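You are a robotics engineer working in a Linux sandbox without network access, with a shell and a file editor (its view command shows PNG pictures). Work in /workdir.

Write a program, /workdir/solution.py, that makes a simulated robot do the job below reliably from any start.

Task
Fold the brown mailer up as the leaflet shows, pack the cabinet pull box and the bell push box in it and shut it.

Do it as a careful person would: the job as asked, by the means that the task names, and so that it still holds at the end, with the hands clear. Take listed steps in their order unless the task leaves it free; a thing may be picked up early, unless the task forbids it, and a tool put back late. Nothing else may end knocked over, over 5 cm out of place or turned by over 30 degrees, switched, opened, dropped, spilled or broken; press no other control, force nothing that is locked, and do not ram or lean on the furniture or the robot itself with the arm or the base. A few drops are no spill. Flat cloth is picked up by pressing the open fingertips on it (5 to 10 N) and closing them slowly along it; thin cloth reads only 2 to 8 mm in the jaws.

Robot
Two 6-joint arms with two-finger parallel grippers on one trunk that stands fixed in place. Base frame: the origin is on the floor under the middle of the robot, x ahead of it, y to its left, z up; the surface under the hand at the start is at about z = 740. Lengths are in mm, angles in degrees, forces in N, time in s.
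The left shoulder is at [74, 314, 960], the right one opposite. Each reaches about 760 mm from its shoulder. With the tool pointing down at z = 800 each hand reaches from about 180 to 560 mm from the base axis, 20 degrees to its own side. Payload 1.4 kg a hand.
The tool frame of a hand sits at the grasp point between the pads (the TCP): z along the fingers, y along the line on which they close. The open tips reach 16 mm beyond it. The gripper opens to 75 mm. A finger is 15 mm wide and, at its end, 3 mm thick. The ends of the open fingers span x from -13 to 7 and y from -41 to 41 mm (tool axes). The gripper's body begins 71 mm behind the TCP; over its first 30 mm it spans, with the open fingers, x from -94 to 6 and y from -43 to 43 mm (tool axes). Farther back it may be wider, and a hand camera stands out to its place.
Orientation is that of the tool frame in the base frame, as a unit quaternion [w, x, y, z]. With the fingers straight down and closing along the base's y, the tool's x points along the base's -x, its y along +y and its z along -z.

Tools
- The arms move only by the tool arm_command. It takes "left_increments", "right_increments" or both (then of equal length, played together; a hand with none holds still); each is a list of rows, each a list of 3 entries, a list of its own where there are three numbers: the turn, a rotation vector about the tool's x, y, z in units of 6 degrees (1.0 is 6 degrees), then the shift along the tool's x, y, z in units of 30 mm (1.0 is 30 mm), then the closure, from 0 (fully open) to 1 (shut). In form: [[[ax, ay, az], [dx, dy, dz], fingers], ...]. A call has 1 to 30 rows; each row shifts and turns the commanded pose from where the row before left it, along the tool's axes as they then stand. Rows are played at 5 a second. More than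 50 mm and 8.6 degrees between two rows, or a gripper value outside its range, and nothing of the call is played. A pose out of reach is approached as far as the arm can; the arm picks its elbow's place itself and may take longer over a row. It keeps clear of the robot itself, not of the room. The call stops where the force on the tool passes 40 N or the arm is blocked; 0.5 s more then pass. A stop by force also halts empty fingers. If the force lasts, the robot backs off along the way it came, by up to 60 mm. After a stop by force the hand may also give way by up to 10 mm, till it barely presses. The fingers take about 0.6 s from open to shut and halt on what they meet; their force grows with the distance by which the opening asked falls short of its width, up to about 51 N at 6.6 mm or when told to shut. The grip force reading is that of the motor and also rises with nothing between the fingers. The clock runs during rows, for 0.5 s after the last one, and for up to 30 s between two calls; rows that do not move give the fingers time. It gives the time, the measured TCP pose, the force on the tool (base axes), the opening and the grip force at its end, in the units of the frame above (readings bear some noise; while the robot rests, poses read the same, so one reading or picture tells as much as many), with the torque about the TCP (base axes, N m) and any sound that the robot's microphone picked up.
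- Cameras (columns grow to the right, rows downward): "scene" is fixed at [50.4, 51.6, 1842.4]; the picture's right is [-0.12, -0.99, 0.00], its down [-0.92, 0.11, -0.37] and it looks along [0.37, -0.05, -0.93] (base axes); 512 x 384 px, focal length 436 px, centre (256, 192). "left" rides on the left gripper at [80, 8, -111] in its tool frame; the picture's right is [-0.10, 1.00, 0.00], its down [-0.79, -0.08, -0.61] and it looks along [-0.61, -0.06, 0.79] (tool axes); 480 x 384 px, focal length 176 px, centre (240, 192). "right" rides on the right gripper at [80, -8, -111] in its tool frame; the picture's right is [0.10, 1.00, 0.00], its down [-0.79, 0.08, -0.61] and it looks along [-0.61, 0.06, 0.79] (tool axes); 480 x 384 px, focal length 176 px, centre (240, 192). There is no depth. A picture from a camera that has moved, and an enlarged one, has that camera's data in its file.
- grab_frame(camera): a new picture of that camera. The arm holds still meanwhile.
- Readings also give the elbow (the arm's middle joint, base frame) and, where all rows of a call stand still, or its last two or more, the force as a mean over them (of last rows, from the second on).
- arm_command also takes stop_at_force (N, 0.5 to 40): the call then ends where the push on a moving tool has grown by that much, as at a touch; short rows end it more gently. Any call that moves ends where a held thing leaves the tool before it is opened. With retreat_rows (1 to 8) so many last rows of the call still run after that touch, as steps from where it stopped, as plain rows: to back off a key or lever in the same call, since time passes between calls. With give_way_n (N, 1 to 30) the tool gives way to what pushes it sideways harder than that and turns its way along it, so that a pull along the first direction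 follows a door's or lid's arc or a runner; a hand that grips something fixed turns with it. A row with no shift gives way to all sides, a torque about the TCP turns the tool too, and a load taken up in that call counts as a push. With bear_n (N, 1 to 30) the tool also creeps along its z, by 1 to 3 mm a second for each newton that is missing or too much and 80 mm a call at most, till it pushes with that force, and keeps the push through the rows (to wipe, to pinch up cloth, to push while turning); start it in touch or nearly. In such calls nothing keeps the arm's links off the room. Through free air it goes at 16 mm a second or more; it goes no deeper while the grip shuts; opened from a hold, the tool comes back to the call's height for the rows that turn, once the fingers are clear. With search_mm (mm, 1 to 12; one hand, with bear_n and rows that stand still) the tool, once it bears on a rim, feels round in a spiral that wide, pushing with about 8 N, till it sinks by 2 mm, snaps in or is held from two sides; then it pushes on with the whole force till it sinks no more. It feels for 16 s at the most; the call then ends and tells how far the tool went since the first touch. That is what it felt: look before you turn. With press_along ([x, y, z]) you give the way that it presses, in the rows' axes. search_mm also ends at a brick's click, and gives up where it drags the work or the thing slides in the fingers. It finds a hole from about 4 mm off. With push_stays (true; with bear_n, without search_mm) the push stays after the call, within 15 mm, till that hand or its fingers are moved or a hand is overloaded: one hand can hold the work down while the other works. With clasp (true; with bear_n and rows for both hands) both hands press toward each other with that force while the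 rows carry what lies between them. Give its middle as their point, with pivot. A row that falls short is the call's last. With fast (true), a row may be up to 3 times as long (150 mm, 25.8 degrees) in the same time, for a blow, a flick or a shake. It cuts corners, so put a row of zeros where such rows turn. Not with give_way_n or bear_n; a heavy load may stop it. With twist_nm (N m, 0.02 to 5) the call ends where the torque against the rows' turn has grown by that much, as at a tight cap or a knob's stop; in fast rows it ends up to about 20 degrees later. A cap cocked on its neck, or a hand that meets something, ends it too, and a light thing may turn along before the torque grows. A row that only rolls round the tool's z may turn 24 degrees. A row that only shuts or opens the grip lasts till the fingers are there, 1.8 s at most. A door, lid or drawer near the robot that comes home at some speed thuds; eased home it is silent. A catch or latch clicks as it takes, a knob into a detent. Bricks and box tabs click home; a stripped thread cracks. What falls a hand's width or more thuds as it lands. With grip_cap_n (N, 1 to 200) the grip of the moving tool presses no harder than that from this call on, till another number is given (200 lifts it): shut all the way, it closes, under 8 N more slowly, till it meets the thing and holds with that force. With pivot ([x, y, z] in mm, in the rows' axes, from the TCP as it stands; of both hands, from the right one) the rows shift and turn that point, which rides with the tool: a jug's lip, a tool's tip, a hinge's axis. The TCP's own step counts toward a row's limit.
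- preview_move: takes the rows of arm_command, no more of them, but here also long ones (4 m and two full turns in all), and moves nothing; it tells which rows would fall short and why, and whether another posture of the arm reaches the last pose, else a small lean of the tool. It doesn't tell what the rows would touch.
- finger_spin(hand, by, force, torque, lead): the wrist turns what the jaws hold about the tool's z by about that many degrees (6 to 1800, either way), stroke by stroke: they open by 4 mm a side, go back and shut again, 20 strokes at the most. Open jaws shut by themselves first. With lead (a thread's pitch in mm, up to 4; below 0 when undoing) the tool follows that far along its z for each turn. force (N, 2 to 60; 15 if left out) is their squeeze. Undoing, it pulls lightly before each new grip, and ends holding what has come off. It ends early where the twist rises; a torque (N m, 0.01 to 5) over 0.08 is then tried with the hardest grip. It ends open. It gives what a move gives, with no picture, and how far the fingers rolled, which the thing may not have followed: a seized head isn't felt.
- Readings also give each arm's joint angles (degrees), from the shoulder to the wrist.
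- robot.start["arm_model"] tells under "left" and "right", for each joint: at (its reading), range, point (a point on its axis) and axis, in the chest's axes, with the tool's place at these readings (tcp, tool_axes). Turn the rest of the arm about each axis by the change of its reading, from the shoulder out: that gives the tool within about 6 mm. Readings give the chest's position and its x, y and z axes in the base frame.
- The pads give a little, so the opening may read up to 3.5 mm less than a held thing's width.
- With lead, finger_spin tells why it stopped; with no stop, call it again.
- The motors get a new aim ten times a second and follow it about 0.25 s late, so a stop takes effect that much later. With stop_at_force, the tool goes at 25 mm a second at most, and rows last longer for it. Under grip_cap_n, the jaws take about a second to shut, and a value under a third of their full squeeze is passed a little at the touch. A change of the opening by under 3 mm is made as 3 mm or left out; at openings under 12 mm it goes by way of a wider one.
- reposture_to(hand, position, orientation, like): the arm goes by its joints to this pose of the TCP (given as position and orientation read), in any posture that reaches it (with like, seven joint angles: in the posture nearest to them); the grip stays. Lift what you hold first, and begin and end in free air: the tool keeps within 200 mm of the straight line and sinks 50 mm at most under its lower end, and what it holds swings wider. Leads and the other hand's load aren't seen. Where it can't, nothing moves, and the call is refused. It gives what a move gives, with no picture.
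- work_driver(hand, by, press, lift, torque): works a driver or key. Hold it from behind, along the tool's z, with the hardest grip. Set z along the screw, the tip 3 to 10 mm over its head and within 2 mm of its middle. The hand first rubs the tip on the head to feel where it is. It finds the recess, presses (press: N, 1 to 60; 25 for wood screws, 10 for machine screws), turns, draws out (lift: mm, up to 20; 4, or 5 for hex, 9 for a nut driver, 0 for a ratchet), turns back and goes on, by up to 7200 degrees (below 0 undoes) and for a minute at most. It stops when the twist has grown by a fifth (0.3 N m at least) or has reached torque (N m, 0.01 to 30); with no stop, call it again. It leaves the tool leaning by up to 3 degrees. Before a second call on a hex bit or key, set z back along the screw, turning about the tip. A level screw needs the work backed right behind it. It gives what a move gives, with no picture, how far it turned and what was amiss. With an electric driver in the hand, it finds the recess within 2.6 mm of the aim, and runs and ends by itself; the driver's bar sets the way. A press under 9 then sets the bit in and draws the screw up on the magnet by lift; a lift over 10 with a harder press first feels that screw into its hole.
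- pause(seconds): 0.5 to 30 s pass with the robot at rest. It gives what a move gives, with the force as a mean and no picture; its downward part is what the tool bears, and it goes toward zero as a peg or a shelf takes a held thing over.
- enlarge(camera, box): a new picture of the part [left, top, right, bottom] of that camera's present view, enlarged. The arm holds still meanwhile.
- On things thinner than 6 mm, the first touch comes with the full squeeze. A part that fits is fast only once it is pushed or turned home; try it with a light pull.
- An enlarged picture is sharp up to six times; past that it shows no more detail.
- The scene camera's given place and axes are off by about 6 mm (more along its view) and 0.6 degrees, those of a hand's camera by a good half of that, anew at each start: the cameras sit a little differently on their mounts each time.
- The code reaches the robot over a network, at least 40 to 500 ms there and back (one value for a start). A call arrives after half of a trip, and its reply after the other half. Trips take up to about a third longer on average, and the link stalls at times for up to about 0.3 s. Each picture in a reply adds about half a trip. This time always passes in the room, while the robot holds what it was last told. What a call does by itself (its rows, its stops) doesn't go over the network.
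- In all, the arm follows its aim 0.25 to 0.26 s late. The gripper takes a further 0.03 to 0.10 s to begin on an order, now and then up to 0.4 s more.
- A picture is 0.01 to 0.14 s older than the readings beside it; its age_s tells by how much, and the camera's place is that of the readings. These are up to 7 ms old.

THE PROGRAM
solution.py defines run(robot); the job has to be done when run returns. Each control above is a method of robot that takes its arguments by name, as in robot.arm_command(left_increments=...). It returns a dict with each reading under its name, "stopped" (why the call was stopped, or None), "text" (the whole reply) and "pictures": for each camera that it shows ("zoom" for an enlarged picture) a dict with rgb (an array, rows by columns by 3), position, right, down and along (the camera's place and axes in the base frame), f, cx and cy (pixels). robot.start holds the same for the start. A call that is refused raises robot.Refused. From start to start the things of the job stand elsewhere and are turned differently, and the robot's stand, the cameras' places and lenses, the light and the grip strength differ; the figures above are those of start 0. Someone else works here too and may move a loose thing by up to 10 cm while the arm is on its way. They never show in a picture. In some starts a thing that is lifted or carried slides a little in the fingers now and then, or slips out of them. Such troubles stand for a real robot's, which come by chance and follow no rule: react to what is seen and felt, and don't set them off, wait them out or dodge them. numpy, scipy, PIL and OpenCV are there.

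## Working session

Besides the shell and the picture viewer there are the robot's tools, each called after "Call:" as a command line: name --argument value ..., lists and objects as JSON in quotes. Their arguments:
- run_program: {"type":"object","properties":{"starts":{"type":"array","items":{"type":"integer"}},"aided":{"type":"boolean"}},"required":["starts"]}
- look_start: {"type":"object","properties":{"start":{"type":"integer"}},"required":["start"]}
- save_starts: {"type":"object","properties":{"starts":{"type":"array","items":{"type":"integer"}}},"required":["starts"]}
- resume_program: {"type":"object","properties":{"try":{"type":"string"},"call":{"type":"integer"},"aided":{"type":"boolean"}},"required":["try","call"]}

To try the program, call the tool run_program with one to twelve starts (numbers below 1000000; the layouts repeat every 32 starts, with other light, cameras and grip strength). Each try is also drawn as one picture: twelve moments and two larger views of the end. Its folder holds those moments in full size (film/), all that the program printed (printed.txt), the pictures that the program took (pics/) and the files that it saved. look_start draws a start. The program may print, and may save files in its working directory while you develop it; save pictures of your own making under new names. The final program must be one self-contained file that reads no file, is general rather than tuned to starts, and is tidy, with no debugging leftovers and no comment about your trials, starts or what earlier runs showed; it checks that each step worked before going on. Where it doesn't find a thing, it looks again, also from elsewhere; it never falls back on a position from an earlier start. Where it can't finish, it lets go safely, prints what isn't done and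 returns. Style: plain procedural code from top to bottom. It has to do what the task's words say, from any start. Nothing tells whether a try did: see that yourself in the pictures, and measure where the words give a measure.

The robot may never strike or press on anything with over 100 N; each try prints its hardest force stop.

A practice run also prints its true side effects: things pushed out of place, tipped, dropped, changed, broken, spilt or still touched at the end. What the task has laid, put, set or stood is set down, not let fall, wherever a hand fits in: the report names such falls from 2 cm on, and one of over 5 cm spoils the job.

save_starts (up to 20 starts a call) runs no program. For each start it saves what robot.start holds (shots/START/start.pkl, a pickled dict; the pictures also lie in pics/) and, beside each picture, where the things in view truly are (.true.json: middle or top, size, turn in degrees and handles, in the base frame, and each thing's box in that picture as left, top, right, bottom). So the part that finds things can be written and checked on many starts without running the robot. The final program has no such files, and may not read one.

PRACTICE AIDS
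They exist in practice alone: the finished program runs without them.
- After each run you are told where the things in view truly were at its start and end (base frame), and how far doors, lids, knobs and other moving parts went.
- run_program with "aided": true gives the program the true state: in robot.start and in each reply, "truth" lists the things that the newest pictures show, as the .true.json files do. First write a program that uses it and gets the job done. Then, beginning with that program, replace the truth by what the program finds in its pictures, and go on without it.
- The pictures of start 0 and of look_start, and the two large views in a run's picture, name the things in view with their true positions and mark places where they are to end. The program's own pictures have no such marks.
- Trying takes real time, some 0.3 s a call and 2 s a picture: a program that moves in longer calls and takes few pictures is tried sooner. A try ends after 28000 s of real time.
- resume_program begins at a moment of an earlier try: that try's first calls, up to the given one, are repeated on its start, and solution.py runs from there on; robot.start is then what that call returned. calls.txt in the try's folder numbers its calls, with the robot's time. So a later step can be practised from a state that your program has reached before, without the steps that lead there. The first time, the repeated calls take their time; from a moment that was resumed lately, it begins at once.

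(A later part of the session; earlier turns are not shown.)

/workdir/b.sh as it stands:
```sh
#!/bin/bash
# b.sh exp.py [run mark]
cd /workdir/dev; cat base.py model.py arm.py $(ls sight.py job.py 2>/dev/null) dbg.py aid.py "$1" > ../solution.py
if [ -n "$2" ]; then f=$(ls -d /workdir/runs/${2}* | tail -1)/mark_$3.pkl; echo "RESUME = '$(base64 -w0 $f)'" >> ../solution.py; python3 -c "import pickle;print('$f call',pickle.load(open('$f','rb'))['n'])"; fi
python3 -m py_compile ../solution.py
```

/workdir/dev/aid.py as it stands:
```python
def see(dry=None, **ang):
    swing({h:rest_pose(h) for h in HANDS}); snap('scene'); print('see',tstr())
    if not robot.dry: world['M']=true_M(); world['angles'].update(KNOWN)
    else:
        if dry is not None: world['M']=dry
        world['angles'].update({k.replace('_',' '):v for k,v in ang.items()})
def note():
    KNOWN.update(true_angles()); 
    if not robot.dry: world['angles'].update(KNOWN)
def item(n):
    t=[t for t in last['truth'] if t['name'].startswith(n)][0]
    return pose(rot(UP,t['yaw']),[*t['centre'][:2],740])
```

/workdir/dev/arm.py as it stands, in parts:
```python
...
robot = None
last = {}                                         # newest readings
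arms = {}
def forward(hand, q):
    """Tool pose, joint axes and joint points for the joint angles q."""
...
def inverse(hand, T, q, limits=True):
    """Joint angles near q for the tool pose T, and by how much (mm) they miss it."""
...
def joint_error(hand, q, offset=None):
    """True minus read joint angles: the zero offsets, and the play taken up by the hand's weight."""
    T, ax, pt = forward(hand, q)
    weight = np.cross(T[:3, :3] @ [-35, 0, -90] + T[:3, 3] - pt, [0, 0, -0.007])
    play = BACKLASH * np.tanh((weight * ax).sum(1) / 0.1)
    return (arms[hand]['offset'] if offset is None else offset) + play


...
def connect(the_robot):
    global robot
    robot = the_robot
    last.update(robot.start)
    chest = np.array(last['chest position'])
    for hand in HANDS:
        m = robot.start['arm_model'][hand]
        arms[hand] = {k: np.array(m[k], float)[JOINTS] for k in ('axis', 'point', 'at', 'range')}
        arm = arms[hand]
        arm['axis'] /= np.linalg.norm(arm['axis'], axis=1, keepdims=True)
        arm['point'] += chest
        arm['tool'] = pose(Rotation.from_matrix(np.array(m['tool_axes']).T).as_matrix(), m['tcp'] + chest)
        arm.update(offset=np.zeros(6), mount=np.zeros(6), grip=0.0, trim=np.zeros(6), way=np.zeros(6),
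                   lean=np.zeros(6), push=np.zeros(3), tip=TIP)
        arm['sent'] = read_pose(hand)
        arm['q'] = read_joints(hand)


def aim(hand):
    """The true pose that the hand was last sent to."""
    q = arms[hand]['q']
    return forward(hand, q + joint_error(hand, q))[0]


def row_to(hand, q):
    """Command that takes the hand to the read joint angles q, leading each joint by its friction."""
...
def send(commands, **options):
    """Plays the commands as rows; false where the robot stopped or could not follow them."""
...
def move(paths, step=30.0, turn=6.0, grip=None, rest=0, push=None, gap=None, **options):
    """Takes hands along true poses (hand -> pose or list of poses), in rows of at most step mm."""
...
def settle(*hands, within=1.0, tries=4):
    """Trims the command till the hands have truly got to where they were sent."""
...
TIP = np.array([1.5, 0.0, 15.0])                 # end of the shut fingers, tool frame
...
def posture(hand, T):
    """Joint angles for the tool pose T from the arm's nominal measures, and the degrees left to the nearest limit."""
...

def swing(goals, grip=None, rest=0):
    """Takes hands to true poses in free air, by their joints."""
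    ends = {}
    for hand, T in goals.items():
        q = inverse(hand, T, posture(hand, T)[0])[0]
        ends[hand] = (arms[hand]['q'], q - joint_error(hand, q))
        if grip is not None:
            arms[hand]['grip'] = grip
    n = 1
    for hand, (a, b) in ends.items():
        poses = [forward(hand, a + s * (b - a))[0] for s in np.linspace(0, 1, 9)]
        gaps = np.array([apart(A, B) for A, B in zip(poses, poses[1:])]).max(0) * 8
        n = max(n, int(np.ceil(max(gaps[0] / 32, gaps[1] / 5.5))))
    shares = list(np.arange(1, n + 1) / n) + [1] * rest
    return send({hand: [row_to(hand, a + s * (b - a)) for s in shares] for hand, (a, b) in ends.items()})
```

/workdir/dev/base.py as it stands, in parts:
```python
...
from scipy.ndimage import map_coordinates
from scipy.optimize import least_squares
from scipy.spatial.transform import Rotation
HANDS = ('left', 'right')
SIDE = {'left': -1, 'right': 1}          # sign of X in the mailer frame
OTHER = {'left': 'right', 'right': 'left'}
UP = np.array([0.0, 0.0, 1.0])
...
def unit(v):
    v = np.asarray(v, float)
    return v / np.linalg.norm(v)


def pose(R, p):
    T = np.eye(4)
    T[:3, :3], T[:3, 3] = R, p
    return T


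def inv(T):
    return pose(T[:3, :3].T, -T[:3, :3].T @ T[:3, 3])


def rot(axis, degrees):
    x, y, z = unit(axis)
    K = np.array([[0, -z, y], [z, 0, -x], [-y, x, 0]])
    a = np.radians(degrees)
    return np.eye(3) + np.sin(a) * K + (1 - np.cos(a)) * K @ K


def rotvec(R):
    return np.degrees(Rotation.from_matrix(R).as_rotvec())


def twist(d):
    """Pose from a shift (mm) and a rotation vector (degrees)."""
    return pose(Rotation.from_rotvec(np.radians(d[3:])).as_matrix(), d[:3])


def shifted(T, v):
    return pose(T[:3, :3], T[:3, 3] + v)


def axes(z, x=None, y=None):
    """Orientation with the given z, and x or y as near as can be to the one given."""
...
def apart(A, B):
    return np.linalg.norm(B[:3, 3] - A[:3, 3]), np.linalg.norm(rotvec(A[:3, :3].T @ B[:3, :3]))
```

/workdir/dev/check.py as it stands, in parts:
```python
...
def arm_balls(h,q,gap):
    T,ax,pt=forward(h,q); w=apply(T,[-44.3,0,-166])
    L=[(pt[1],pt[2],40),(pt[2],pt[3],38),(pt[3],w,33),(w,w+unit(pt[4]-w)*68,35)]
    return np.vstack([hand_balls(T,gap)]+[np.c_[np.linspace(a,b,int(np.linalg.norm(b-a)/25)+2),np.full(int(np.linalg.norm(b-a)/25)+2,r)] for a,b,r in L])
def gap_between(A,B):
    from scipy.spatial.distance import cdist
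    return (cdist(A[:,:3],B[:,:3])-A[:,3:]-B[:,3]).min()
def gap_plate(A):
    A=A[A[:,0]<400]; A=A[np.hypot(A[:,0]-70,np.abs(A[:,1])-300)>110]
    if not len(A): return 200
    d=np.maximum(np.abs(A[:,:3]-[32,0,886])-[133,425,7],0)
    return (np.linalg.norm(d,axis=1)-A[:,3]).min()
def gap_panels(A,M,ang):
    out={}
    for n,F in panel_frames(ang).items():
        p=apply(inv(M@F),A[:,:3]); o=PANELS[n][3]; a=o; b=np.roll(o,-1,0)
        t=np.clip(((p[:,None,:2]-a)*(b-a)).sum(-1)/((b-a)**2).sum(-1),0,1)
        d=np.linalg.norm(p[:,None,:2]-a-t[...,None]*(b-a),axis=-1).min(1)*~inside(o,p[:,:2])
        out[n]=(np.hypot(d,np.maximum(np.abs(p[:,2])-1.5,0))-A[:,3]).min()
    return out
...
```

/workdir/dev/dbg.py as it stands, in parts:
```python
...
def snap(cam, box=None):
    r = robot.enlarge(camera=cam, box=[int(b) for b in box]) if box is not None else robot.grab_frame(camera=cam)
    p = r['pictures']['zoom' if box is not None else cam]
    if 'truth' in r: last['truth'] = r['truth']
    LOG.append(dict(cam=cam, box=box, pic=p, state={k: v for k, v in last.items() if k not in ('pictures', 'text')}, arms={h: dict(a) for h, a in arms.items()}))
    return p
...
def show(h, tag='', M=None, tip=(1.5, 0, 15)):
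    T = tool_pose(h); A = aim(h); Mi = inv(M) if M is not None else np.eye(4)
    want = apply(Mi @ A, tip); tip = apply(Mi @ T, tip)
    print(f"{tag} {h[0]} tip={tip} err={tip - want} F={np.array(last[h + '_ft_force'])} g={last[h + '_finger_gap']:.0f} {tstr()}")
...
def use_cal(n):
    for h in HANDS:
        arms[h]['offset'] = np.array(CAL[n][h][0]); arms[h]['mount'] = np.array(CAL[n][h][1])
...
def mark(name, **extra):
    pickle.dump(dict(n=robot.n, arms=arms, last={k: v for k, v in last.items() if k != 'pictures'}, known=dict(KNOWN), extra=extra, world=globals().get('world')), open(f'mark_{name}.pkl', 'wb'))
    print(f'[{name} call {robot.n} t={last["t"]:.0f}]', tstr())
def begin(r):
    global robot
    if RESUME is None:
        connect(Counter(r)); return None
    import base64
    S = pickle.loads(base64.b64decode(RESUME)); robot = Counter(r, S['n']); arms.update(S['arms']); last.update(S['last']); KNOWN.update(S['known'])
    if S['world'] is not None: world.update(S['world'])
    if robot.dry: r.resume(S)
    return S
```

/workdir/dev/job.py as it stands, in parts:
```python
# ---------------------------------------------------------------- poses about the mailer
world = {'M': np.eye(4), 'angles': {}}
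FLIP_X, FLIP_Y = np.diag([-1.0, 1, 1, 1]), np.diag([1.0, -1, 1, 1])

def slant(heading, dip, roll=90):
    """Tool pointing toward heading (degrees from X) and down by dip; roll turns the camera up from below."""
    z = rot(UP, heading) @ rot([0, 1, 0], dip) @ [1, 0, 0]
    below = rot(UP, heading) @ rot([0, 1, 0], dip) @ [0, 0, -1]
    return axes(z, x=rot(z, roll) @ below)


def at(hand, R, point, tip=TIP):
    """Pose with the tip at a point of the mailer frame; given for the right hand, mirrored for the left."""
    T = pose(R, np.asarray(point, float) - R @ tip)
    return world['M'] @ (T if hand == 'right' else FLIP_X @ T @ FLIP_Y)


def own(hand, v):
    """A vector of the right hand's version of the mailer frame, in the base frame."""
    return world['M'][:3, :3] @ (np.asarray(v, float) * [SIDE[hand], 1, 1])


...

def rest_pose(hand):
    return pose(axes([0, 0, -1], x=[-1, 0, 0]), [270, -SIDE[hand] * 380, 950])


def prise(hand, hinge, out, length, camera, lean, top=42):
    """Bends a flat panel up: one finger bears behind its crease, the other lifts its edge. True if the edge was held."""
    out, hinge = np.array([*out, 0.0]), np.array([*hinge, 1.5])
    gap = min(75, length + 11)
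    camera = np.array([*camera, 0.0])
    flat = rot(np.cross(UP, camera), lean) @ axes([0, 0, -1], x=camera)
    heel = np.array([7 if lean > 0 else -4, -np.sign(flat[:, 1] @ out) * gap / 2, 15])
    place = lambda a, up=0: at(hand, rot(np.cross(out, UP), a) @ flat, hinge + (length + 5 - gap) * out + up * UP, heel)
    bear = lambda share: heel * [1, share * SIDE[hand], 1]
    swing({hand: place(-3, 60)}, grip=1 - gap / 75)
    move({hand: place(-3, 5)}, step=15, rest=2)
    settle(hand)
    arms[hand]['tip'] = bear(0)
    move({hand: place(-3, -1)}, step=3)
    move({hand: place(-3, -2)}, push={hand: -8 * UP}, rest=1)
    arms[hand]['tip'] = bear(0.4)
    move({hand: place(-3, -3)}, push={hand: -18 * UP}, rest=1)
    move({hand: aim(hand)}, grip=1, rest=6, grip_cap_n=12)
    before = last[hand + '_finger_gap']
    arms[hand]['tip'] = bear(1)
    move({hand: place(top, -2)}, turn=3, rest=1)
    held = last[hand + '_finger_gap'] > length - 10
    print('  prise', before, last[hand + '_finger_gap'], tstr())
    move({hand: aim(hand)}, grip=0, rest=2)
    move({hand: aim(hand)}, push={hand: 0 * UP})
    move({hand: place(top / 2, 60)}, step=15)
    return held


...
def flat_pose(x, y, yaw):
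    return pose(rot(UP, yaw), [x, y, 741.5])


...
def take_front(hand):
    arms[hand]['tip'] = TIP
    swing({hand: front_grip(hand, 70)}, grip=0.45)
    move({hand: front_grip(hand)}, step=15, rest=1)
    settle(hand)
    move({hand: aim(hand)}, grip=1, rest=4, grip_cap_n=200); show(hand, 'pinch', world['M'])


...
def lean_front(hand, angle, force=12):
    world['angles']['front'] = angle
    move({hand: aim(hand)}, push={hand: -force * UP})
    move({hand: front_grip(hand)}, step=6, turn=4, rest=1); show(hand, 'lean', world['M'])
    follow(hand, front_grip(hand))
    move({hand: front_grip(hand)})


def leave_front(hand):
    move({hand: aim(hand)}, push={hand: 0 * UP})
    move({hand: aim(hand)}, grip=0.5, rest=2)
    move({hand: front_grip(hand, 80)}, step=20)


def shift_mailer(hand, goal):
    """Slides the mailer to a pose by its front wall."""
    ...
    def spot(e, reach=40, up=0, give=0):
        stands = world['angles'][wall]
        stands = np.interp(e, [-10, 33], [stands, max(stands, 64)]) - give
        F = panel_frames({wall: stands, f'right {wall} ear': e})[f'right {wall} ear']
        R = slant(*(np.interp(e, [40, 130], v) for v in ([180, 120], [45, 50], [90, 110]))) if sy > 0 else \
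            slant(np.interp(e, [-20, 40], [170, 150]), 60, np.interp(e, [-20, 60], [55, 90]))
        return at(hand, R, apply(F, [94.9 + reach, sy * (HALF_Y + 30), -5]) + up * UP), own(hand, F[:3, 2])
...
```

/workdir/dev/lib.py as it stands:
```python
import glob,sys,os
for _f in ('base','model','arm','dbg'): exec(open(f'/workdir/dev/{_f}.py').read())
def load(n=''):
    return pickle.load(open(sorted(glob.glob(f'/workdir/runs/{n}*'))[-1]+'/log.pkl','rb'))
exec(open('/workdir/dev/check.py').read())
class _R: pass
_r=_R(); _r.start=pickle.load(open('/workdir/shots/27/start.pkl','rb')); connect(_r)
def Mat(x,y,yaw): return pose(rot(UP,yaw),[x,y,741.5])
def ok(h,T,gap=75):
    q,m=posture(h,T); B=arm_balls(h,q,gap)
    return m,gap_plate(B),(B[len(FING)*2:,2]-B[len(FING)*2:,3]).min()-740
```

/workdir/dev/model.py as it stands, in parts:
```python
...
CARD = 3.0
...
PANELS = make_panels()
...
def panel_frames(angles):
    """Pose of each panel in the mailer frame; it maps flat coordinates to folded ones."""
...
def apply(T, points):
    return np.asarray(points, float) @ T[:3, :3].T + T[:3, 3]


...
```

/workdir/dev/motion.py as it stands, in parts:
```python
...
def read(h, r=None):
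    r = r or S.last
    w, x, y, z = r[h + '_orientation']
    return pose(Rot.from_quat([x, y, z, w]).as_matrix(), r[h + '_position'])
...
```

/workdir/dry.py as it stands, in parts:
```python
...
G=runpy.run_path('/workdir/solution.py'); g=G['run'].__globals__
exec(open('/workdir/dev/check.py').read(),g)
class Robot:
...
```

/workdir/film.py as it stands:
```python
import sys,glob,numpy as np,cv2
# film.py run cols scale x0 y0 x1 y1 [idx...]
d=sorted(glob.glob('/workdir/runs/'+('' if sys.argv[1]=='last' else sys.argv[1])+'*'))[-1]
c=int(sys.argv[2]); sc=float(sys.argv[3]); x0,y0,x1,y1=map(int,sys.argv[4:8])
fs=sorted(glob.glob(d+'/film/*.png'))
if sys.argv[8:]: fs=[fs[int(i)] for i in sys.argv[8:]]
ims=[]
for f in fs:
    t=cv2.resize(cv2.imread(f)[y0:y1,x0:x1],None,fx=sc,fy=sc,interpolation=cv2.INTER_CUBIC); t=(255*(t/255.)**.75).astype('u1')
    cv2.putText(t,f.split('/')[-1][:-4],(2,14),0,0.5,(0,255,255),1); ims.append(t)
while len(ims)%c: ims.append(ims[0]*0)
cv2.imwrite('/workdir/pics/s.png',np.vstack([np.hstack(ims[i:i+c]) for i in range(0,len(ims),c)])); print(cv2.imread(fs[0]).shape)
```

```bash
cd /workdir
cat > t.py <<'E'
exec(open('/workdir/dev/lib.py').read()); exec(open('/workdir/dev/job.py').read())
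BOX={'front':90,'back':90}
for s in ('left','right'): BOX.update({s+' front ear':90,s+' back ear':90,s+' outer':90,s+' top':90,s+' inner':90})
def chk(h,T,gap):
    q,m=posture(h,T); B=arm_balls(h,q,gap); g=gap_panels(B,world['M'],BOX); g.pop('floor')
    return int(m),int(gap_plate(B)),{k:round(v) for k,v in g.items() if v<12 and 'ear' not in k and 'outer' not in k}
for M in ((435,10,-90),(445,-10,-100)):
  world['M']=Mat(*M)
  for h,X,Y,gap in (('right',30,0,56),('left',35,31,51)):
    for tilt in ((6,10) if h=='right' else (14,20,26)):
      for lean in (0,20):
        R=rot([1,0,0],tilt)@rot([0,1,0],lean)@axes([0,0,-1],x=[1,0,0])
        print(M,h,tilt,lean,chk(h,at(h,R,[X,Y,15]),gap))
E
python3 t.py
```

```text
(435, 10, -90) right 6 0 (26, 91, {'front': 8, 'lid': -3, 'flap': -6, 'left wing': 9})
(435, 10, -90) right 6 20 (54, 128, {'front': 8, 'lid': 8, 'flap': -8})
(435, 10, -90) right 10 0 (32, 96, {'front': 4, 'lid': 10, 'flap': 7})
(435, 10, -90) right 10 20 (61, 150, {'front': 3, 'flap': 6})
(435, 10, -90) left 14 0 (36, 113, {'back': 2, 'lid': -7, 'flap': -14})
(435, 10, -90) left 14 20 (60, 150, {'back': 1, 'lid': 0, 'flap': -14})
(435, 10, -90) left 20 0 (46, 119, {'back': 3, 'lid': 8, 'flap': 6})
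(435, 10, -90) left 20 20 (60, 155, {'back': 2, 'lid': 6, 'flap': 8})
(435, 10, -90) left 26 0 (55, 123, {'back': 4})
(435, 10, -90) left 26 20 (59, 158, {'front': 12, 'back': 3})
(445, -10, -100) right 6 0 (26, 92, {'front': 8, 'lid': 3, 'flap': 0, 'left wing': 10})
(445, -10, -100) right 6 20 (59, 131, {'front': 8, 'flap': -2})
(445, -10, -100) right 10 0 (32, 96, {'front': 4})
(445, -10, -100) right 10 20 (65, 153, {'front': 3})
(445, -10, -100) left 14 0 (28, 92, {'back': 2, 'lid': -10, 'flap': -19})
(445, -10, -100) left 14 20 (48, 123, {'back': 1, 'lid': 0, 'flap': -19})
(445, -10, -100) left 20 0 (39, 113, {'back': 3, 'lid': 6, 'flap': 1})
(445, -10, -100) left 20 20 (51, 129, {'back': 2, 'lid': 6, 'flap': 2})
(445, -10, -100) left 26 0 (50, 119, {'back': 4})
(445, -10, -100) left 26 20 (51, 151, {'front': 12, 'back': 3})
```

```bash
cd /workdir; cat >> dev/job.py <<'E'


def pack(hand, start, width, spot, tilt, along):
    """Picks a box up and sets it on the mailer's floor, leaning away from the lid."""
    upright = lambda lean: rot([0, 1, 0], lean) @ axes([0, 0, -1], x=[1, 0, 0])
    pick = lambda turn, lean: start @ pose(rot(UP, turn), [0, 0, 0]) @ pose(upright(lean), [along, 0, 9] - upright(lean) @ TIP)
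    height = 1.5 + width / 2 * np.sin(np.radians(tilt)) + 9 * np.cos(np.radians(tilt))
    put = lambda lean: at(hand, rot([1, 0, 0], tilt) @ upright(lean), [spot[0] + along, spot[1], height])
    turn, lean = max([(turn, lean) for turn in (0, 180) for lean in (0, 10, 20, 30)],
                     key=lambda o: min(30, posture(hand, pick(*o))[1], posture(hand, put(o[1]))[1]) - o[1] / 10)
    A, B = pick(turn, lean), put(lean)
    arms[hand]['tip'] = TIP
    swing({hand: shifted(A, 70 * UP)}, grip=0)
    move({hand: shifted(A, 25 * UP)}, step=20, rest=1)
    settle(hand)
    move({hand: A}, step=10, rest=1)
    move({hand: A}, grip=1, rest=6, grip_cap_n=15)
    print('  pack', turn, lean, last[hand + '_finger_gap'])
    move({hand: shifted(A, 90 * UP)}, step=20)
    back = own(hand, [0, -np.tan(np.radians(tilt)), 1])
    swing({hand: shifted(B, 90 * back)})
    move({hand: shifted(B, 30 * back)}, step=15, rest=1)
    settle(hand); show(hand, 'over', world['M'])
    move({hand: B}, step=5, push={hand: -2 * UP}, rest=1); show(hand, 'down', world['M'])
    move({hand: B}, push={hand: 0 * UP})
    move({hand: B}, gap=width + 7, rest=3); show(hand, 'open', world['M'])
    move({hand: shifted(B, 90 * back)}, step=12)


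def push_forward(hand, x, start, end):
    """Slides a packed box toward the front wall with the shut fingers."""
    R = rot([1, 0, 0], 12) @ rot([0, 1, 0], 15) @ axes([0, 0, -1], x=[1, 0, 0])
    move({hand: at(hand, R, [x, start - 12, 80])}, step=15, grip=1, rest=2)
    move({hand: at(hand, R, [x, start, 30])}, step=15, rest=1)
    settle(hand)
    move({hand: [at(hand, R, [x, start, 9]), at(hand, R, [x, end, 9])]}, step=5, rest=2); show(hand, 'pushed', world['M'])
    move({hand: [at(hand, R, [x, end + 6, 12]), at(hand, R, [x, end - 5, 100])]}, step=15)
E
cat >> dev/aid.py <<'E'
def where():
    for t in last['truth']:
        if t['name'].endswith(' box'): print('   ',t['name'],apply(inv(world['M']),t['centre']),round(t['yaw']-rotvec(world['M'][:3,:3])[2]),t.get('tilt'))
E
cat > dev/e22.py <<'E'
def run(r):
    S=begin(r); use_cal(27); note()
    red=pose(rot(UP,-144),[558,-218,740]); teal=pose(rot(UP,180),[403,520,740])
    pack('right',red,50,(30,0),10,0); where(); push_forward('right',30,38,9); see(); where()
    pack('left',teal,45,(0,30),24,35); see(); where(); mark('packed')
E
./b.sh e22.py 043 sides; python3 dry.py 27 | grep -E '!!|dry|reach|Error|pack'
```

```text
/workdir/runs/043_start27/mark_sides.pkl call 422
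  pack 0 20 0.0
  !! call 6 panels {'r:flap': -10}
  !! call 13 panels {'r:lid': 1, 'r:flap': -22}
  !! call 14 panels {'r:lid': -15, 'r:flap': -22}
  !! call 15 panels {'r:flap': 0}
  pack 0 0 0.0
[packed call 452 t=810] 446,-6,741,-95,0 front=89 LBE=90 LFE=90 LI=94 LO=90 LT=85 LW=-4 RI=90 RO=90 RT=89
dry ok, t= 809.9
```

```bash
cd /workdir; python3 - <<'E'
s=open('dev/job.py').read()
s=s.replace("    swing({hand: shifted(B, 90 * back)})\n","    swing({hand: shifted(B, 90 * back + own(hand, [20, -50, 10]))})\n    move({hand: shifted(B, 75 * back)}, step=20)\n")
s=s.replace("R = rot([1, 0, 0], 12) @ rot([0, 1, 0], 15) @ axes([0, 0, -1], x=[1, 0, 0])\n    move({hand: at(hand, R, [x, start - 12, 80])}","R = rot([1, 0, 0], 28) @ rot([0, 1, 0], 15) @ axes([0, 0, -1], x=[1, 0, 0])\n    move({hand: at(hand, R, [x, start - 30, 80])}")
s=s.replace("[x, end - 5, 100]","[x, end - 30, 100]").replace("[at(hand, R, [x, start, 9]), at(hand, R, [x, end, 9])]","[at(hand, R, [x, start, 12]), at(hand, R, [x, end, 12])]").replace("[x, end + 6, 12]","[x, end + 6, 15]")
open('dev/job.py','w').write(s)
E
sed -i "s/push_forward('right',30,38,9)/push_forward('right',30,40,14)/" dev/e22.py
./b.sh e22.py 043 sides; python3 dry.py 27 | grep -E '!!|dry|reach|Error|pack'
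```

```text
/workdir/runs/043_start27/mark_sides.pkl call 422
  pack 0 20 0.0
  !! call 6 panels {'r:flap': -10}
  pack 0 0 0.0
[packed call 454 t=813] 446,-6,741,-95,0 front=89 LBE=90 LFE=90 LI=94 LO=90 LT=85 LW=-4 RI=90 RO=90 RT=89
dry ok, t= 812.7
```

```bash
cd /workdir; python3 - <<'E'
s=open('dev/arm.py').read()
a=s.index("def swing(")
s=s[:a].rstrip()+"\n"
open('dev/arm.py','w').write(s)
s=open('dev/job.py').read()
s=s.replace("world = {'M': np.eye(4), 'angles': {}}\n","")
a=s.index("def rest_pose"); b=s.index("def prise(")
s=s[:a]+s[b:]
open('dev/job.py','w').write(s)
E
cat > dev/clear.py <<'E'


# ---------------------------------------------------------------- keeping clear
world = {'M': np.eye(4), 'angles': {}, 'things': {}}     # the mailer's pose and folds; name -> (pose, half size)
TABLE = 740.0
PLATE = (pose(np.eye(3), [32, 0, 886]), np.array([133, 425, 7]))


def finger_points():
    points = []
    for z in (15, 5, -12, -30, -48, -66):
        wide = np.interp(-z, [-15, 35, 52], [-4, -50, -94])
        thick = np.interp(-z, [-15, 12, 55], [2.5, 6.5, 22])
        points += [(x, y, z) for x in np.linspace(wide, 7, 2 + int((7 - wide) / 25)) for y in (0, thick)]
    return np.array(points)


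FINGER = finger_points()
BODY = np.array([(x, y, -81, 12) for x in np.linspace(-82, -6, 5) for y in np.linspace(-31, 31, 4)]
                + [(-44, 0, z, 30) for z in (-112, -135)] + [(-44, 0, -166, 34)]
                + [(x, 0, -118, 14) for x in (-5, 15, 35, 55)] + [(86, y, -118, 21) for y in (-8, 8)], float)


def arm_balls(hand, q, gap):
    """Balls (x, y, z, radius) that stand for the arm at the true joint angles q."""
    T, _, pt = forward(hand, q)
    fingers = np.vstack([(FINGER + [0, gap / 2, 0]) * [1, s, 1] for s in (1, -1)])
    balls = np.vstack([np.c_[fingers, np.zeros(len(fingers))], BODY, arms[hand]['load']])
    balls = [np.c_[apply(T, balls[:, :3]), balls[:, 3]]]
    wrist = apply(T, [-44.3, 0, -166])
    for a, b, radius in ((pt[1], pt[2], 40), (pt[2], pt[3], 38), (pt[3], wrist, 33), (wrist, wrist + 68 * unit(pt[4] - wrist), 35)):
        line = np.linspace(a, b, 2 + int(np.linalg.norm(b - a) / 30))
        balls.append(np.c_[line, np.full(len(line), radius)])
    return np.vstack(balls)


def gap_to_block(balls, T, half):
    return np.linalg.norm(np.maximum(np.abs(apply(inv(T), balls[:, :3])) - half, 0), axis=1) - balls[:, 3]


def blocks():
    """All that stands on the table, as blocks."""
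    found = list(world['things'].values())
    for name, F in panel_frames(world['angles']).items():
        low, high = PANELS[name][3].min(0), PANELS[name][3].max(0)
        found.append((world['M'] @ F @ twist([*(low + high) / 2, 0, 0, 0, 0]), np.r_[(high - low) / 2, CARD / 2]))
    return found


def clearance(hand, joints):
    """Least distance of the arm from the things, the table, the robot's plate and the other arm, for each posture."""
    gap, other = 75 * (1 - arms[hand]['grip']), OTHER[hand]
    balls = np.array([arm_balls(hand, q + arms[hand]['offset'], gap) for q in joints])
    flat = balls.reshape(-1, 4)
    others = arm_balls(other, arms[other]['q'] + arms[other]['offset'], 75 * (1 - arms[other]['grip']))
    on_base = np.hypot(flat[:, 0] - 70, np.abs(flat[:, 1]) - 300) < 110
    gaps = [gap_to_block(flat, *block) for block in blocks()]
    gaps += [flat[:, 2] - flat[:, 3] - TABLE, gap_to_block(flat, *PLATE) + 999 * on_base,
             (cdist(flat[:, :3], others[:, :3]) - others[:, 3]).min(1) - flat[:, 3]]
    return np.min(gaps, 0).reshape(len(joints), -1).min(1)


def rest_pose(hand):
    return pose(axes([0, 0, -1], x=[-1, 0, 0]), [270, -SIDE[hand] * 380, 950])


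def joints_for(hand, T):
    q = inverse(hand, T, posture(hand, T)[0])[0]
    return q - joint_error(hand, q)


def joint_steps(hand, stops):
    """Joint angles along straight legs between the stops, a row's length apart."""
    steps = []
    for a, b in zip(stops, stops[1:]):
        poses = [forward(hand, a + s * (b - a))[0] for s in np.linspace(0, 1, 7)]
        gaps = np.array([apart(A, B) for A, B in zip(poses, poses[1:])]).max(0) * 6
        n = int(np.ceil(max(gaps[0] / 32, gaps[1] / 5.5, 1e-3)))
        steps += [a + k / n * (b - a) for k in range(1, n + 1)]
    return steps


def route(hand, end):
    """The shortest of a few ways to the joint angles that keeps clear, else the one that keeps clearest."""
    start = arms[hand]['q']
    def detours(q):
        T = forward(hand, q)[0]
        inward = unit([60 - T[0, 3], -300 * SIDE[hand] - T[1, 3], 0])
        outward = np.array([0, -SIDE[hand], 0])
        shifts = (70 * UP, -70 * T[:3, 2], 110 * inward + 40 * UP, 110 * outward + 30 * UP)
        return [[]] + [[inverse(hand, shifted(T, v), q)[0]] for v in shifts]
    ways = [[start] + a + home + b + [end] for a in detours(start) for b in detours(end)
            for home in ([], [joints_for(hand, rest_pose(hand))])]
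    ways.sort(key=lambda way: np.linalg.norm(np.diff(way, axis=0), axis=1).sum() + 10 * len(way))
    first, final = clearance(hand, [start, end])
    best = (-np.inf, None)
    for way in ways:
        steps = joint_steps(hand, way)
        k = np.arange(len(steps))
        need = np.minimum(25, np.minimum(first + 4 * k, final + 4 * k[::-1]) - 3)
        spare = (clearance(hand, steps) - need).min()
        best = max(best, (spare, steps), key=lambda b: b[0])
        if spare > 0:
            break
    if best[0] < 0: print('  !! route', hand, round(best[0]), round(first), round(final))
    return best[1]


def swing(goals, grip=None, rest=0):
    """Takes hands to true poses in free air, by their joints."""
    for hand in goals if grip is not None else ():
        arms[hand]['grip'] = grip
    ways = {hand: route(hand, joints_for(hand, T)) for hand, T in goals.items()}
    n = max(map(len, ways.values())) + rest
    return send({hand: [row_to(hand, q) for q in way + way[-1:] * (n - len(way))] for hand, way in ways.items()})
E
sed -i 's/from scipy.optimize import least_squares/from scipy.optimize import least_squares\nfrom scipy.spatial.distance import cdist/' dev/base.py
sed -i 's/push=np.zeros(3), tip=TIP)/push=np.zeros(3), tip=TIP, load=np.zeros((0, 4)))/' dev/arm.py
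sed -i 's/cat base.py model.py arm.py/cat base.py model.py arm.py clear.py/' b.sh
sed -i "s/('base','model','arm','dbg')/('base','model','arm','clear','dbg')/" dev/lib.py
python3 - <<'E'
s=open('/workdir/dev/check.py').read()
a=s.index("def gap_between")
s="FING=FINGER\n"+s[a:]
open('/workdir/dev/check.py','w').write(s)
s=open('/workdir/dev/dbg.py').read()
s=s.replace("    if S['world'] is not None: world.update(S['world'])\n","    if S['world'] is not None: world.update(S['world'])\n    for h in HANDS: arms[h].setdefault('load', np.zeros((0, 4)))\n")
open('/workdir/dev/dbg.py','w').write(s)
E
./b.sh e22.py 043 sides; time python3 dry.py 27 | grep -E '!!|dry|reach|Error|pack'
```

```text
/workdir/runs/043_start27/mark_sides.pkl call 422
  pack 0 20 0.0
  pack 0 0 0.0
[packed call 454 t=814] 446,-6,741,-95,0 front=89 LBE=90 LFE=90 LI=94 LO=90 LT=85 LW=-4 RI=90 RO=90 RT=89
dry ok, t= 813.5
real	0m1.977s
user	0m1.986s
sys	0m0.119s
```

Call:
resume_program --try "043_start27" --call 422 --aided true

```text
start 27: the program ran to its end; ended at 833 s after 49 calls; force stops 0; side effects: none; picture: runs/044_start27/film.png
truly, at the start (base frame, mm): brown mailer middle [400.0, 18.0, 741.0], turned -85.0 degrees; cabinet pull box middle [483.0, 303.0, 750.0], turned 154.0 degrees; brown mailer inside top [404.0, 18.0, 743.0], turned -85.0 degrees; bell push box middle [556.0, -218.0, 750.0], turned -144.0 degrees; brown mailer left inner wall middle [384.0, 223.0, 741.0], turned to 0.0 degrees (shut 90.0, open 0.0); brown mailer right inner wall middle [417.0, -186.0, 741.0], turned to 0.0 degrees (shut 90.0, open 0.0); brown mailer left wall top middle [387.0, 186.0, 741.0], turned to 0.0 degrees (shut 90.0, open 0.0); brown mailer right wall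 top middle [414.0, -150.0, 741.0], turned to 0.0 degrees (shut 90.0, open 0.0); leaflet middle [755.0, -404.0, 873.0], turned -91.0 degrees; brown mailer left outer wall middle [390.0, 150.0, 741.0], turned to 0.0 degrees (shut 90.0, open 0.0); brown mailer right front ear middle [317.0, -112.0, 741.0], turned to -0.0 degrees (shut 90.0, open 0.0)
truly, at the end (base frame, mm): brown mailer middle [458.0, -11.0, 741.0], turned -96.0 degrees; cabinet pull box middle [492.0, -9.0, 763.0], turned 82.0 degrees; brown mailer inside top [462.0, -12.0, 743.0], turned -96.0 degrees; bell push box middle [439.0, -38.0, 753.0], turned -102.0 degrees; brown mailer right lid wing middle [508.0, -130.0, 869.0], turned to -0.7 degrees (shut 90.0, open 0.0); brown mailer right wall top middle [447.0, -106.0, 809.0], turned to 89.0 degrees (shut 90.0, open 0.0); brown mailer right outer wall middle [447.0, -109.0, 775.0], turned to 89.6 degrees (shut 90.0, open 0.0); brown mailer right inner wall middle [448.0, -102.0, 776.0], turned to 90.4 degrees (shut 90.0, open 0.0); brown mailer left wall top middle [469.0, 83.0, 809.0], turned to 85.3 degrees (shut 90.0, open 0.0); brown mailer left outer wall middle [469.0, 86.0, 775.0], turned to 89.6 degrees (shut 90.0, open 0.0); brown mailer left lid wing middle [534.0, 93.0, 869.0], turned to -3.9 degrees (shut 90.0, open 0.0); brown mailer left inner wall middle [468.0, 79.0, 776.0], turned to 94.1 degrees (shut 90.0, open 0.0); brown mailer front wall middle [397.0, -5.0, 775.0], turned to 89.4 degrees (shut 90.0, open 0.0); brown mailer tuck flap middle [520.0, -18.0, 958.0], turned to 0.2 degrees (shut 90.0, open 0.0)
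truly, parts that move: brown mailer left inner wall turns from 90 (shut) to 0 (open) degrees: 0 at the start, 0 to 108.8 on the way, 94.1 at the end; brown mailer right inner wall turns from 90 (shut) to 0 (open) degrees: 0 at the start, 0 to 90.4 on the way, 90.4 at the end; brown mailer left wall top turns from 90 (shut) to 0 (open) degrees: 0 at the start, 0 to 85.3 on the way, 85.3 at the end; brown mailer right wall top turns from 90 (shut) to 0 (open) degrees: 0 at the start, 0 to 89 on the way, 89 at the end; brown mailer left outer wall turns from 90 (shut) to 0 (open) degrees: 0 at the start, 0 to 90.4 on the way, 89.6 at the end; brown mailer right front ear turns from 90 (shut) to 0 (open) degrees: -0 at the start, -0 to -0 on the way, -0 at the end; brown mailer right lid wing turns from 90 (shut) to 0 (open) degrees: -0.7 at the start, -0.7 to -0.7 on the way, -0.7 at the end; brown mailer right outer wall turns from 90 (shut) to 0 (open) degrees: 89.6 at the start, 89.6 to 89.6 on the way, 89.6 at the end
  pack 0 20 48.7
over r tip=[30.5 -5.1 45. ] err=[0.5 0.2 0.3] F=[ 1.  -0.1 -1.7] g=49 446,-6,741,-95,0 back=90 front=89 LI=94 LO=90 LT=85 LW=-4 RI=90 RO=90 RT=89
down r tip=[32.  -3.5 16.6] err=[ 2.  -3.5  1.9] F=[-0.1  1.   1.3] g=49 445,-6,741,-95,0 back=90 front=89 LI=94 LO=90 LT=85 LW=-4 RI=90 RO=90 RT=89
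open r tip=[28.7  2.9 21.2] err=[-1.3  2.9  6.5] F=[-1.9 -0.4 -1.6] g=57 445,-6,741,-95,0 back=90 front=89 LI=94 LO=90 LT=85 LW=-4 RI=90 RO=90 RT=89
    cabinet pull box [-520.9  -84.7    8.5] -85 0
    bell push box [30.1  0.1 11.5] 1 0
pushed r tip=[30.8 20.5 10.2] err=[ 0.8  6.5 -1.8] F=[ 6.3  2.4 -1.3] g=0 445,-6,741,-95,0 back=90 front=89 LI=94 LO=90 LT=85 LW=-4 RI=90 RO=90 RT=89
see 445,-6,741,-95,0 front=89 LI=94 LO=90 LT=85 LW=-4 RI=90 RO=90 RT=89
    cabinet pull box [-520.8  -85.     8.5] -85 0
    bell push box [ 28.4 -16.3  11.5] -4 0
  pack 0 0 44.2
over l tip=[-34.4  16.   47.5] err=[ 0.6 -0.6 -1.4] F=[ 3.5 -2.9 -2.4] g=44 445,-6,741,-95,0 back=90 front=89 LI=94 LO=90 LT=85 LW=-4 RI=90 RO=90 RT=89
down l tip=[-29.5  35.4  37.8] err=[ 5.5  5.4 18.9] F=[-6.9  4.  10. ] g=44 458,-11,741,-96,0 back=90 front=89 LI=94 LO=90 LT=85 LW=-4 RI=90 RO=90 RT=89
open l tip=[-28.5  41.9  40.8] err=[ 6.5 11.9 21.9] F=[-3.1  2.5  2.8] g=52 458,-11,741,-96,0 back=90 front=89 LI=94 LO=90 LT=85 LW=-4 RI=90 RO=90 RT=89
see 458,-11,741,-96,0 front=89 LI=94 LO=90 LT=85 LW=-4 RI=90 RO=90 RT=89
    cabinet pull box [-6.2 33.6 21.5] 178 30
    bell push box [ 28.5 -15.8  11.5] -6 0
[packed call 471 t=833] 458,-11,741,-96,0 front=89 LI=94 LO=90 LT=85 LW=-4 RI=90 RO=90 RT=89
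```

```bash
cd /workdir; python3 film.py last 4 1.2 180 120 420 300 2 3 4 5 8 9 10 11
```

```text
(400, 640, 3)
```

View /workdir/pics/s.png

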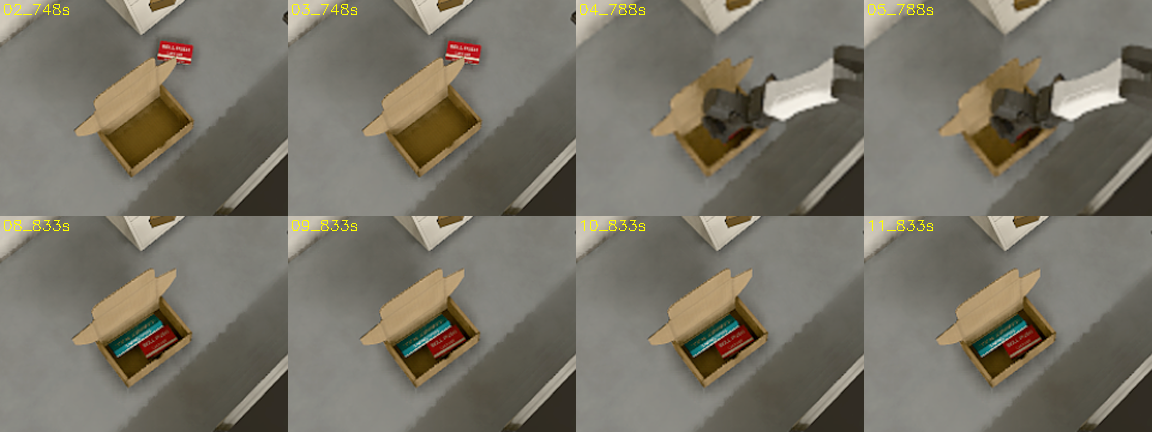

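```bash
cd /workdir
python3 - <<'E'
s=open('dev/job.py').read()
s=s.replace("""    swing({hand: shifted(B, 90 * back + own(hand, [20, -50, 10]))})
    move({hand: shifted(B, 75 * back)}, step=20)
    move({hand: shifted(B, 30 * back)}, step=15, rest=1)
""","""    swing({hand: shifted(B, 60 * back + 30 * UP)})
    move({hand: shifted(B, 30 * UP)}, step=15, rest=1)
""")
s=s.replace("    move({hand: B}, push={hand: 0 * UP})\n    move({hand: B}, gap=width + 7, rest=3)","    move({hand: B}, gap=width + 7, rest=3)")
s=s.replace("    move({hand: shifted(B, 90 * back)}, step=12)\n","    move({hand: shifted(B, 90 * back)}, step=12, push={hand: 0 * UP})\n")
s=s.replace("step=5, rest=2); show(hand, 'pushed', world['M'])","step=5, rest=2)\n    settle(hand); show(hand, 'pushed', world['M'])")
s+='''

def lid_frame(lid, flap=None):
    return panel_frames({'back': world['angles']['back'], 'lid': lid, 'flap': flap or 0})['lid' if flap is None else 'flap']


def straddle(hand, x, front, behind, lid=0):
    """Fingers from the side astride the lid, their tips x from its middle and so far before and behind it."""
    F = lid_frame(lid)
    R = F[:3, :3] @ rot(UP, 20) @ axes([-1, 0, 0], x=[0, -1, 0])
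    return at(hand, R, apply(F, [x, 196, (front + behind) / 2]))


def follow_wing(hand, path, lid=0):
    for angle, reach, force in path:
        c, s = np.cos(np.radians(angle)), np.sin(np.radians(angle))
        front, behind = reach * s - 3 * c - 2.5 * (angle < 80), np.interp(angle, [85, 110], [-9, -2.5])
        push = own(hand, lid_frame(lid)[:3, :3] @ [-s, 0, max(c, 0)]) * force
        move({hand: straddle(hand, 87.1 + reach * c + 3 * s, front, behind, lid)}, step=8, gap=front - behind, push={hand: push}, rest=1)
        show(hand, f'wing {angle}', world['M'])


def clamp_wing(hand):
    """Folds a wing over between the opening fingers and squeezes it flat on the lid."""
    arms[hand]['tip'] = TIP
    swing({hand: straddle(hand, 185, -14, -14)}, grip=1)
    move({hand: straddle(hand, 137, -14, -14)}, step=15, rest=1)
    settle(hand)
    follow_wing(hand, [(15, 49, 2), (40, 47, 3), (65, 45, 3), (90, 43, 3), (115, 41, 3), (138, 38, 2)])
    move({hand: straddle(hand, 57, 4.5, -1.5)}, step=3, gap=6, push={hand: 0 * UP})
    move({hand: aim(hand)}, grip=1, rest=4, grip_cap_n=200); show(hand, 'clamp', world['M'])


def free_wing(hand, lid=0):
    follow_wing(hand, [(140, 38, 0), (115, 41, 0), (90, 43, 0)], lid)
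    move({hand: straddle(hand, 135, 40, -9, lid)}, step=15)


def flap_finger(hand, lid, flap, reach, x=45):
    """Shut fingers on the flap's outside, and the way in which they push."""
    F = lid_frame(lid, flap)
    R = slant(np.interp(lid + flap, [60, 150], [180, 130]), np.interp(lid + flap, [0, 90], [20, 30]), np.interp(lid + flap, [60, 150], [0, 50]))
    return at(hand, R, apply(F, [x, 247.6 + reach, -5])), own(hand, F[:3, 2])


def fold_flap(hand):
    arms[hand]['tip'] = TIP
    first = flap_finger(hand, 0, -22, 45)[0]
    swing({hand: shifted(first, own(hand, [70, 0, 20]))}, grip=1)
    move({hand: first}, step=15, rest=1)
    for angle in (10, 35, 60, 85, 110, 135, 158):
        T, way = flap_finger(hand, 0, angle, 45)
        move({hand: [flap_finger(hand, 0, angle - 12, 45)[0], T]}, step=8, turn=4, push={hand: 4 * way}, rest=1)
        show(hand, f'flap {angle}', world['M'])
    move({hand: aim(hand)}, rest=10)
    move({hand: [flap_finger(hand, 0, a, r)[0] for a, r in ((135, 45), (110, 45), (85, 48), (70, 90))]}, step=12, push={hand: 0 * UP})


def crease_lid(hand):
    """Tips the clamped lid most of the way down and lets it come back, so that it rests leaning forward."""
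    move({hand: [straddle(hand, 57, 4.5, -1.5, a) for a in range(6, 58, 7)]}, step=8, turn=3, push={hand: -6 * UP}, rest=8); show(hand, 'tipped', world['M'])
    move({hand: [straddle(hand, 57, 4.5, -1.5, a) for a in (45, 35, 26)]}, step=8, turn=3, push={hand: -3 * UP})
    move({hand: aim(hand)}, push={hand: 0 * UP}); show(hand, 'back', world['M'])
    free_wing(hand, 26)


def shut_lid():
    def presser(lid, off=3):
        return at('right', slant(np.interp(lid, [25, 70], [180, 165]), 48, np.interp(lid, [25, 70], [0, 30])), apply(lid_frame(lid), [35, 228, -off]))
    start = world['angles']['lid']
    for hand in HANDS:
        arms[hand]['tip'] = TIP
    swing({'right': presser(start, 25)}, grip=1)
    move({'right': [presser(a) for a in np.linspace(start, 50, 5)]}, step=8, push={'right': -2.5 * UP}, rest=2); show('right', 'half', world['M'])
    nudge = lambda lid, flap: flap_finger('left', lid, flap, 36, 35)
    swing({'left': shifted(nudge(50, 80)[0], own('left', [20, -25, 15]))}, grip=1)
    move({'left': nudge(50, 85)[0]}, step=10, rest=1)
    settle('left')
    for lid, flap in ((50, 105), (54, 118), (60, 118), (67, 116)):
        T, way = nudge(lid, flap)
        move({'left': T, 'right': presser(lid)}, step=5, push={'left': 2 * way}, rest=2); show('left', f'tuck {lid}', world['M'])
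    snap('left'); snap('right'); snap('scene')
    move({'left': shifted(aim('left'), own('left', [15, -25, 10])), 'right': presser(74)}, step=6, push={'left': 0 * UP}, rest=1); show('right', 'in', world['M'])
    swing({'left': rest_pose('left')})
    move({'right': [presser(82), presser(90)]}, step=6, push={'right': -4 * UP}, rest=2); show('right', 'down', world['M'])
    for f in (8, 15):
        move({'right': presser(90)}, push={'right': -f * UP}, rest=4); show('right', 'home', world['M'])
    move({'right': presser(90)}, push={'right': 0 * UP})
    move({'right': presser(90, 70)}, step=8, rest=5); show('right', 'off', world['M'])
'''
open('dev/job.py','w').write(s)
E
cat > dev/e22.py <<'E'
def run(r):
    S=begin(r); use_cal(27); note()
    if STAGE<1:
        red=pose(rot(UP,-144),[558,-218,740]); teal=pose(rot(UP,180),[403,520,740])
        pack('right',red,50,(5,0),10,0); push_forward('right',5,40,7); see(); where()
        pack('left',teal,45,(-4,32),24,0); see(); where(); mark('packed')
    if STAGE<2:
        take_front('right'); shift_mailer('right',flat_pose(445,-10,-98)); lean_front('right',89)
        clamp_wing('left'); world['angles']['left wing']=178; move({'left':aim('left')},push={'left':-10*UP}); leave_front('right'); mark('clamped')
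    if STAGE<3:
        fold_flap('right'); world['angles']['flap']=90; mark('flap')
    if STAGE<4:
        clamp_wing('right'); move({'right':aim('right')},rest=6); free_wing('right'); world['angles']['right wing']=95; swing({'right':rest_pose('right')}); mark('wings')
    if STAGE<5:
        crease_lid('left'); world['angles'].update({'lid':26,'left wing':100}); see(); where(); mark('creased')
    shut_lid(); see(); where(); mark('shut')
STAGE=0
E
./b.sh e22.py 043 sides; time python3 dry.py 27 | grep -E '!!|dry|reach|Error|pack|call'
```

```text
/workdir/runs/043_start27/mark_sides.pkl call 422
  pack 0 20 0.0
  pack 0 0 0.0
[packed call 450 t=811] 446,-6,741,-95,0 front=89 LBE=90 LFE=90 LI=94 LO=90 LT=85 LW=-4 RI=90 RO=90 RT=89
  !! call 34 arms,plate,jl,jr [213.  71.  -1.  59.] [  -0.   70.   33.   89.   23. -116.] 
out of reach left [542. 128. 882.] 5 [   4.   70.   33.   88.   21. -103.]
  !! call 35 arms,plate,jl,jr [166.  68.  -1.  59.] [   5.   71.   31.   89.   22. -104.] 
  !! call 36 arms,plate,jl,jr [146.  76.   1.  59.] [   6.   63.   46.   85.   22. -103.] 
  !! call 42 panels {'l:left wing': 1}
  !! call 43 panels {'l:left wing': 2}
[clamped call 471 t=849] 446,-6,741,-95,0 front=89 LBE=90 LFE=90 LI=94 LO=90 LT=85 LW=-4 RI=90 RO=90 RT=89
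[flap call 482 t=875] 446,-6,741,-95,0 front=89 LBE=90 LFE=90 LI=94 LO=90 LT=85 LW=-4 RI=90 RO=90 RT=89
  !! call 66 panels {'r:right wing': 0}
  !! call 67 panels {'r:right wing': -1}
  !! call 68 panels {'r:right wing': 2}
  !! call 69 panels {'r:right wing': 2}
[wings call 498 t=903] 446,-6,741,-95,0 front=89 LBE=90 LFE=90 LI=94 LO=90 LT=85 LW=-4 RI=90 RO=90 RT=89
[creased call 508 t=926] 446,-6,741,-95,0 front=89 LBE=90 LFE=90 LI=94 LO=90 LT=85 LW=-4 RI=90 RO=90 RT=89
  !! call 92 panels {'r:lid': -1, 'r:flap': -1}
  !! call 94 panels {'r:lid': -11, 'r:flap': -12, 'r:right wing': -11}
  !! call 95 panels {'r:lid': -10, 'r:flap': -12, 'r:right wing': -12}
  !! call 96 panels {'r:lid': -10, 'r:flap': -12, 'r:right wing': -12}
  !! call 97 panels {'r:lid': -12, 'r:flap': -11, 'r:right wing': -9}
  !! call 98 panels {'r:lid': -2, 'r:flap': -5}
[shut call 528 t=967] 446,-6,741,-95,0 front=89 LBE=90 LFE=90 LI=94 LO=90 LT=85 LW=-4 RI=90 RO=90 RT=89
dry ok, t= 966.8
real	0m5.949s
user	0m5.795s
sys	0m0.124s
```

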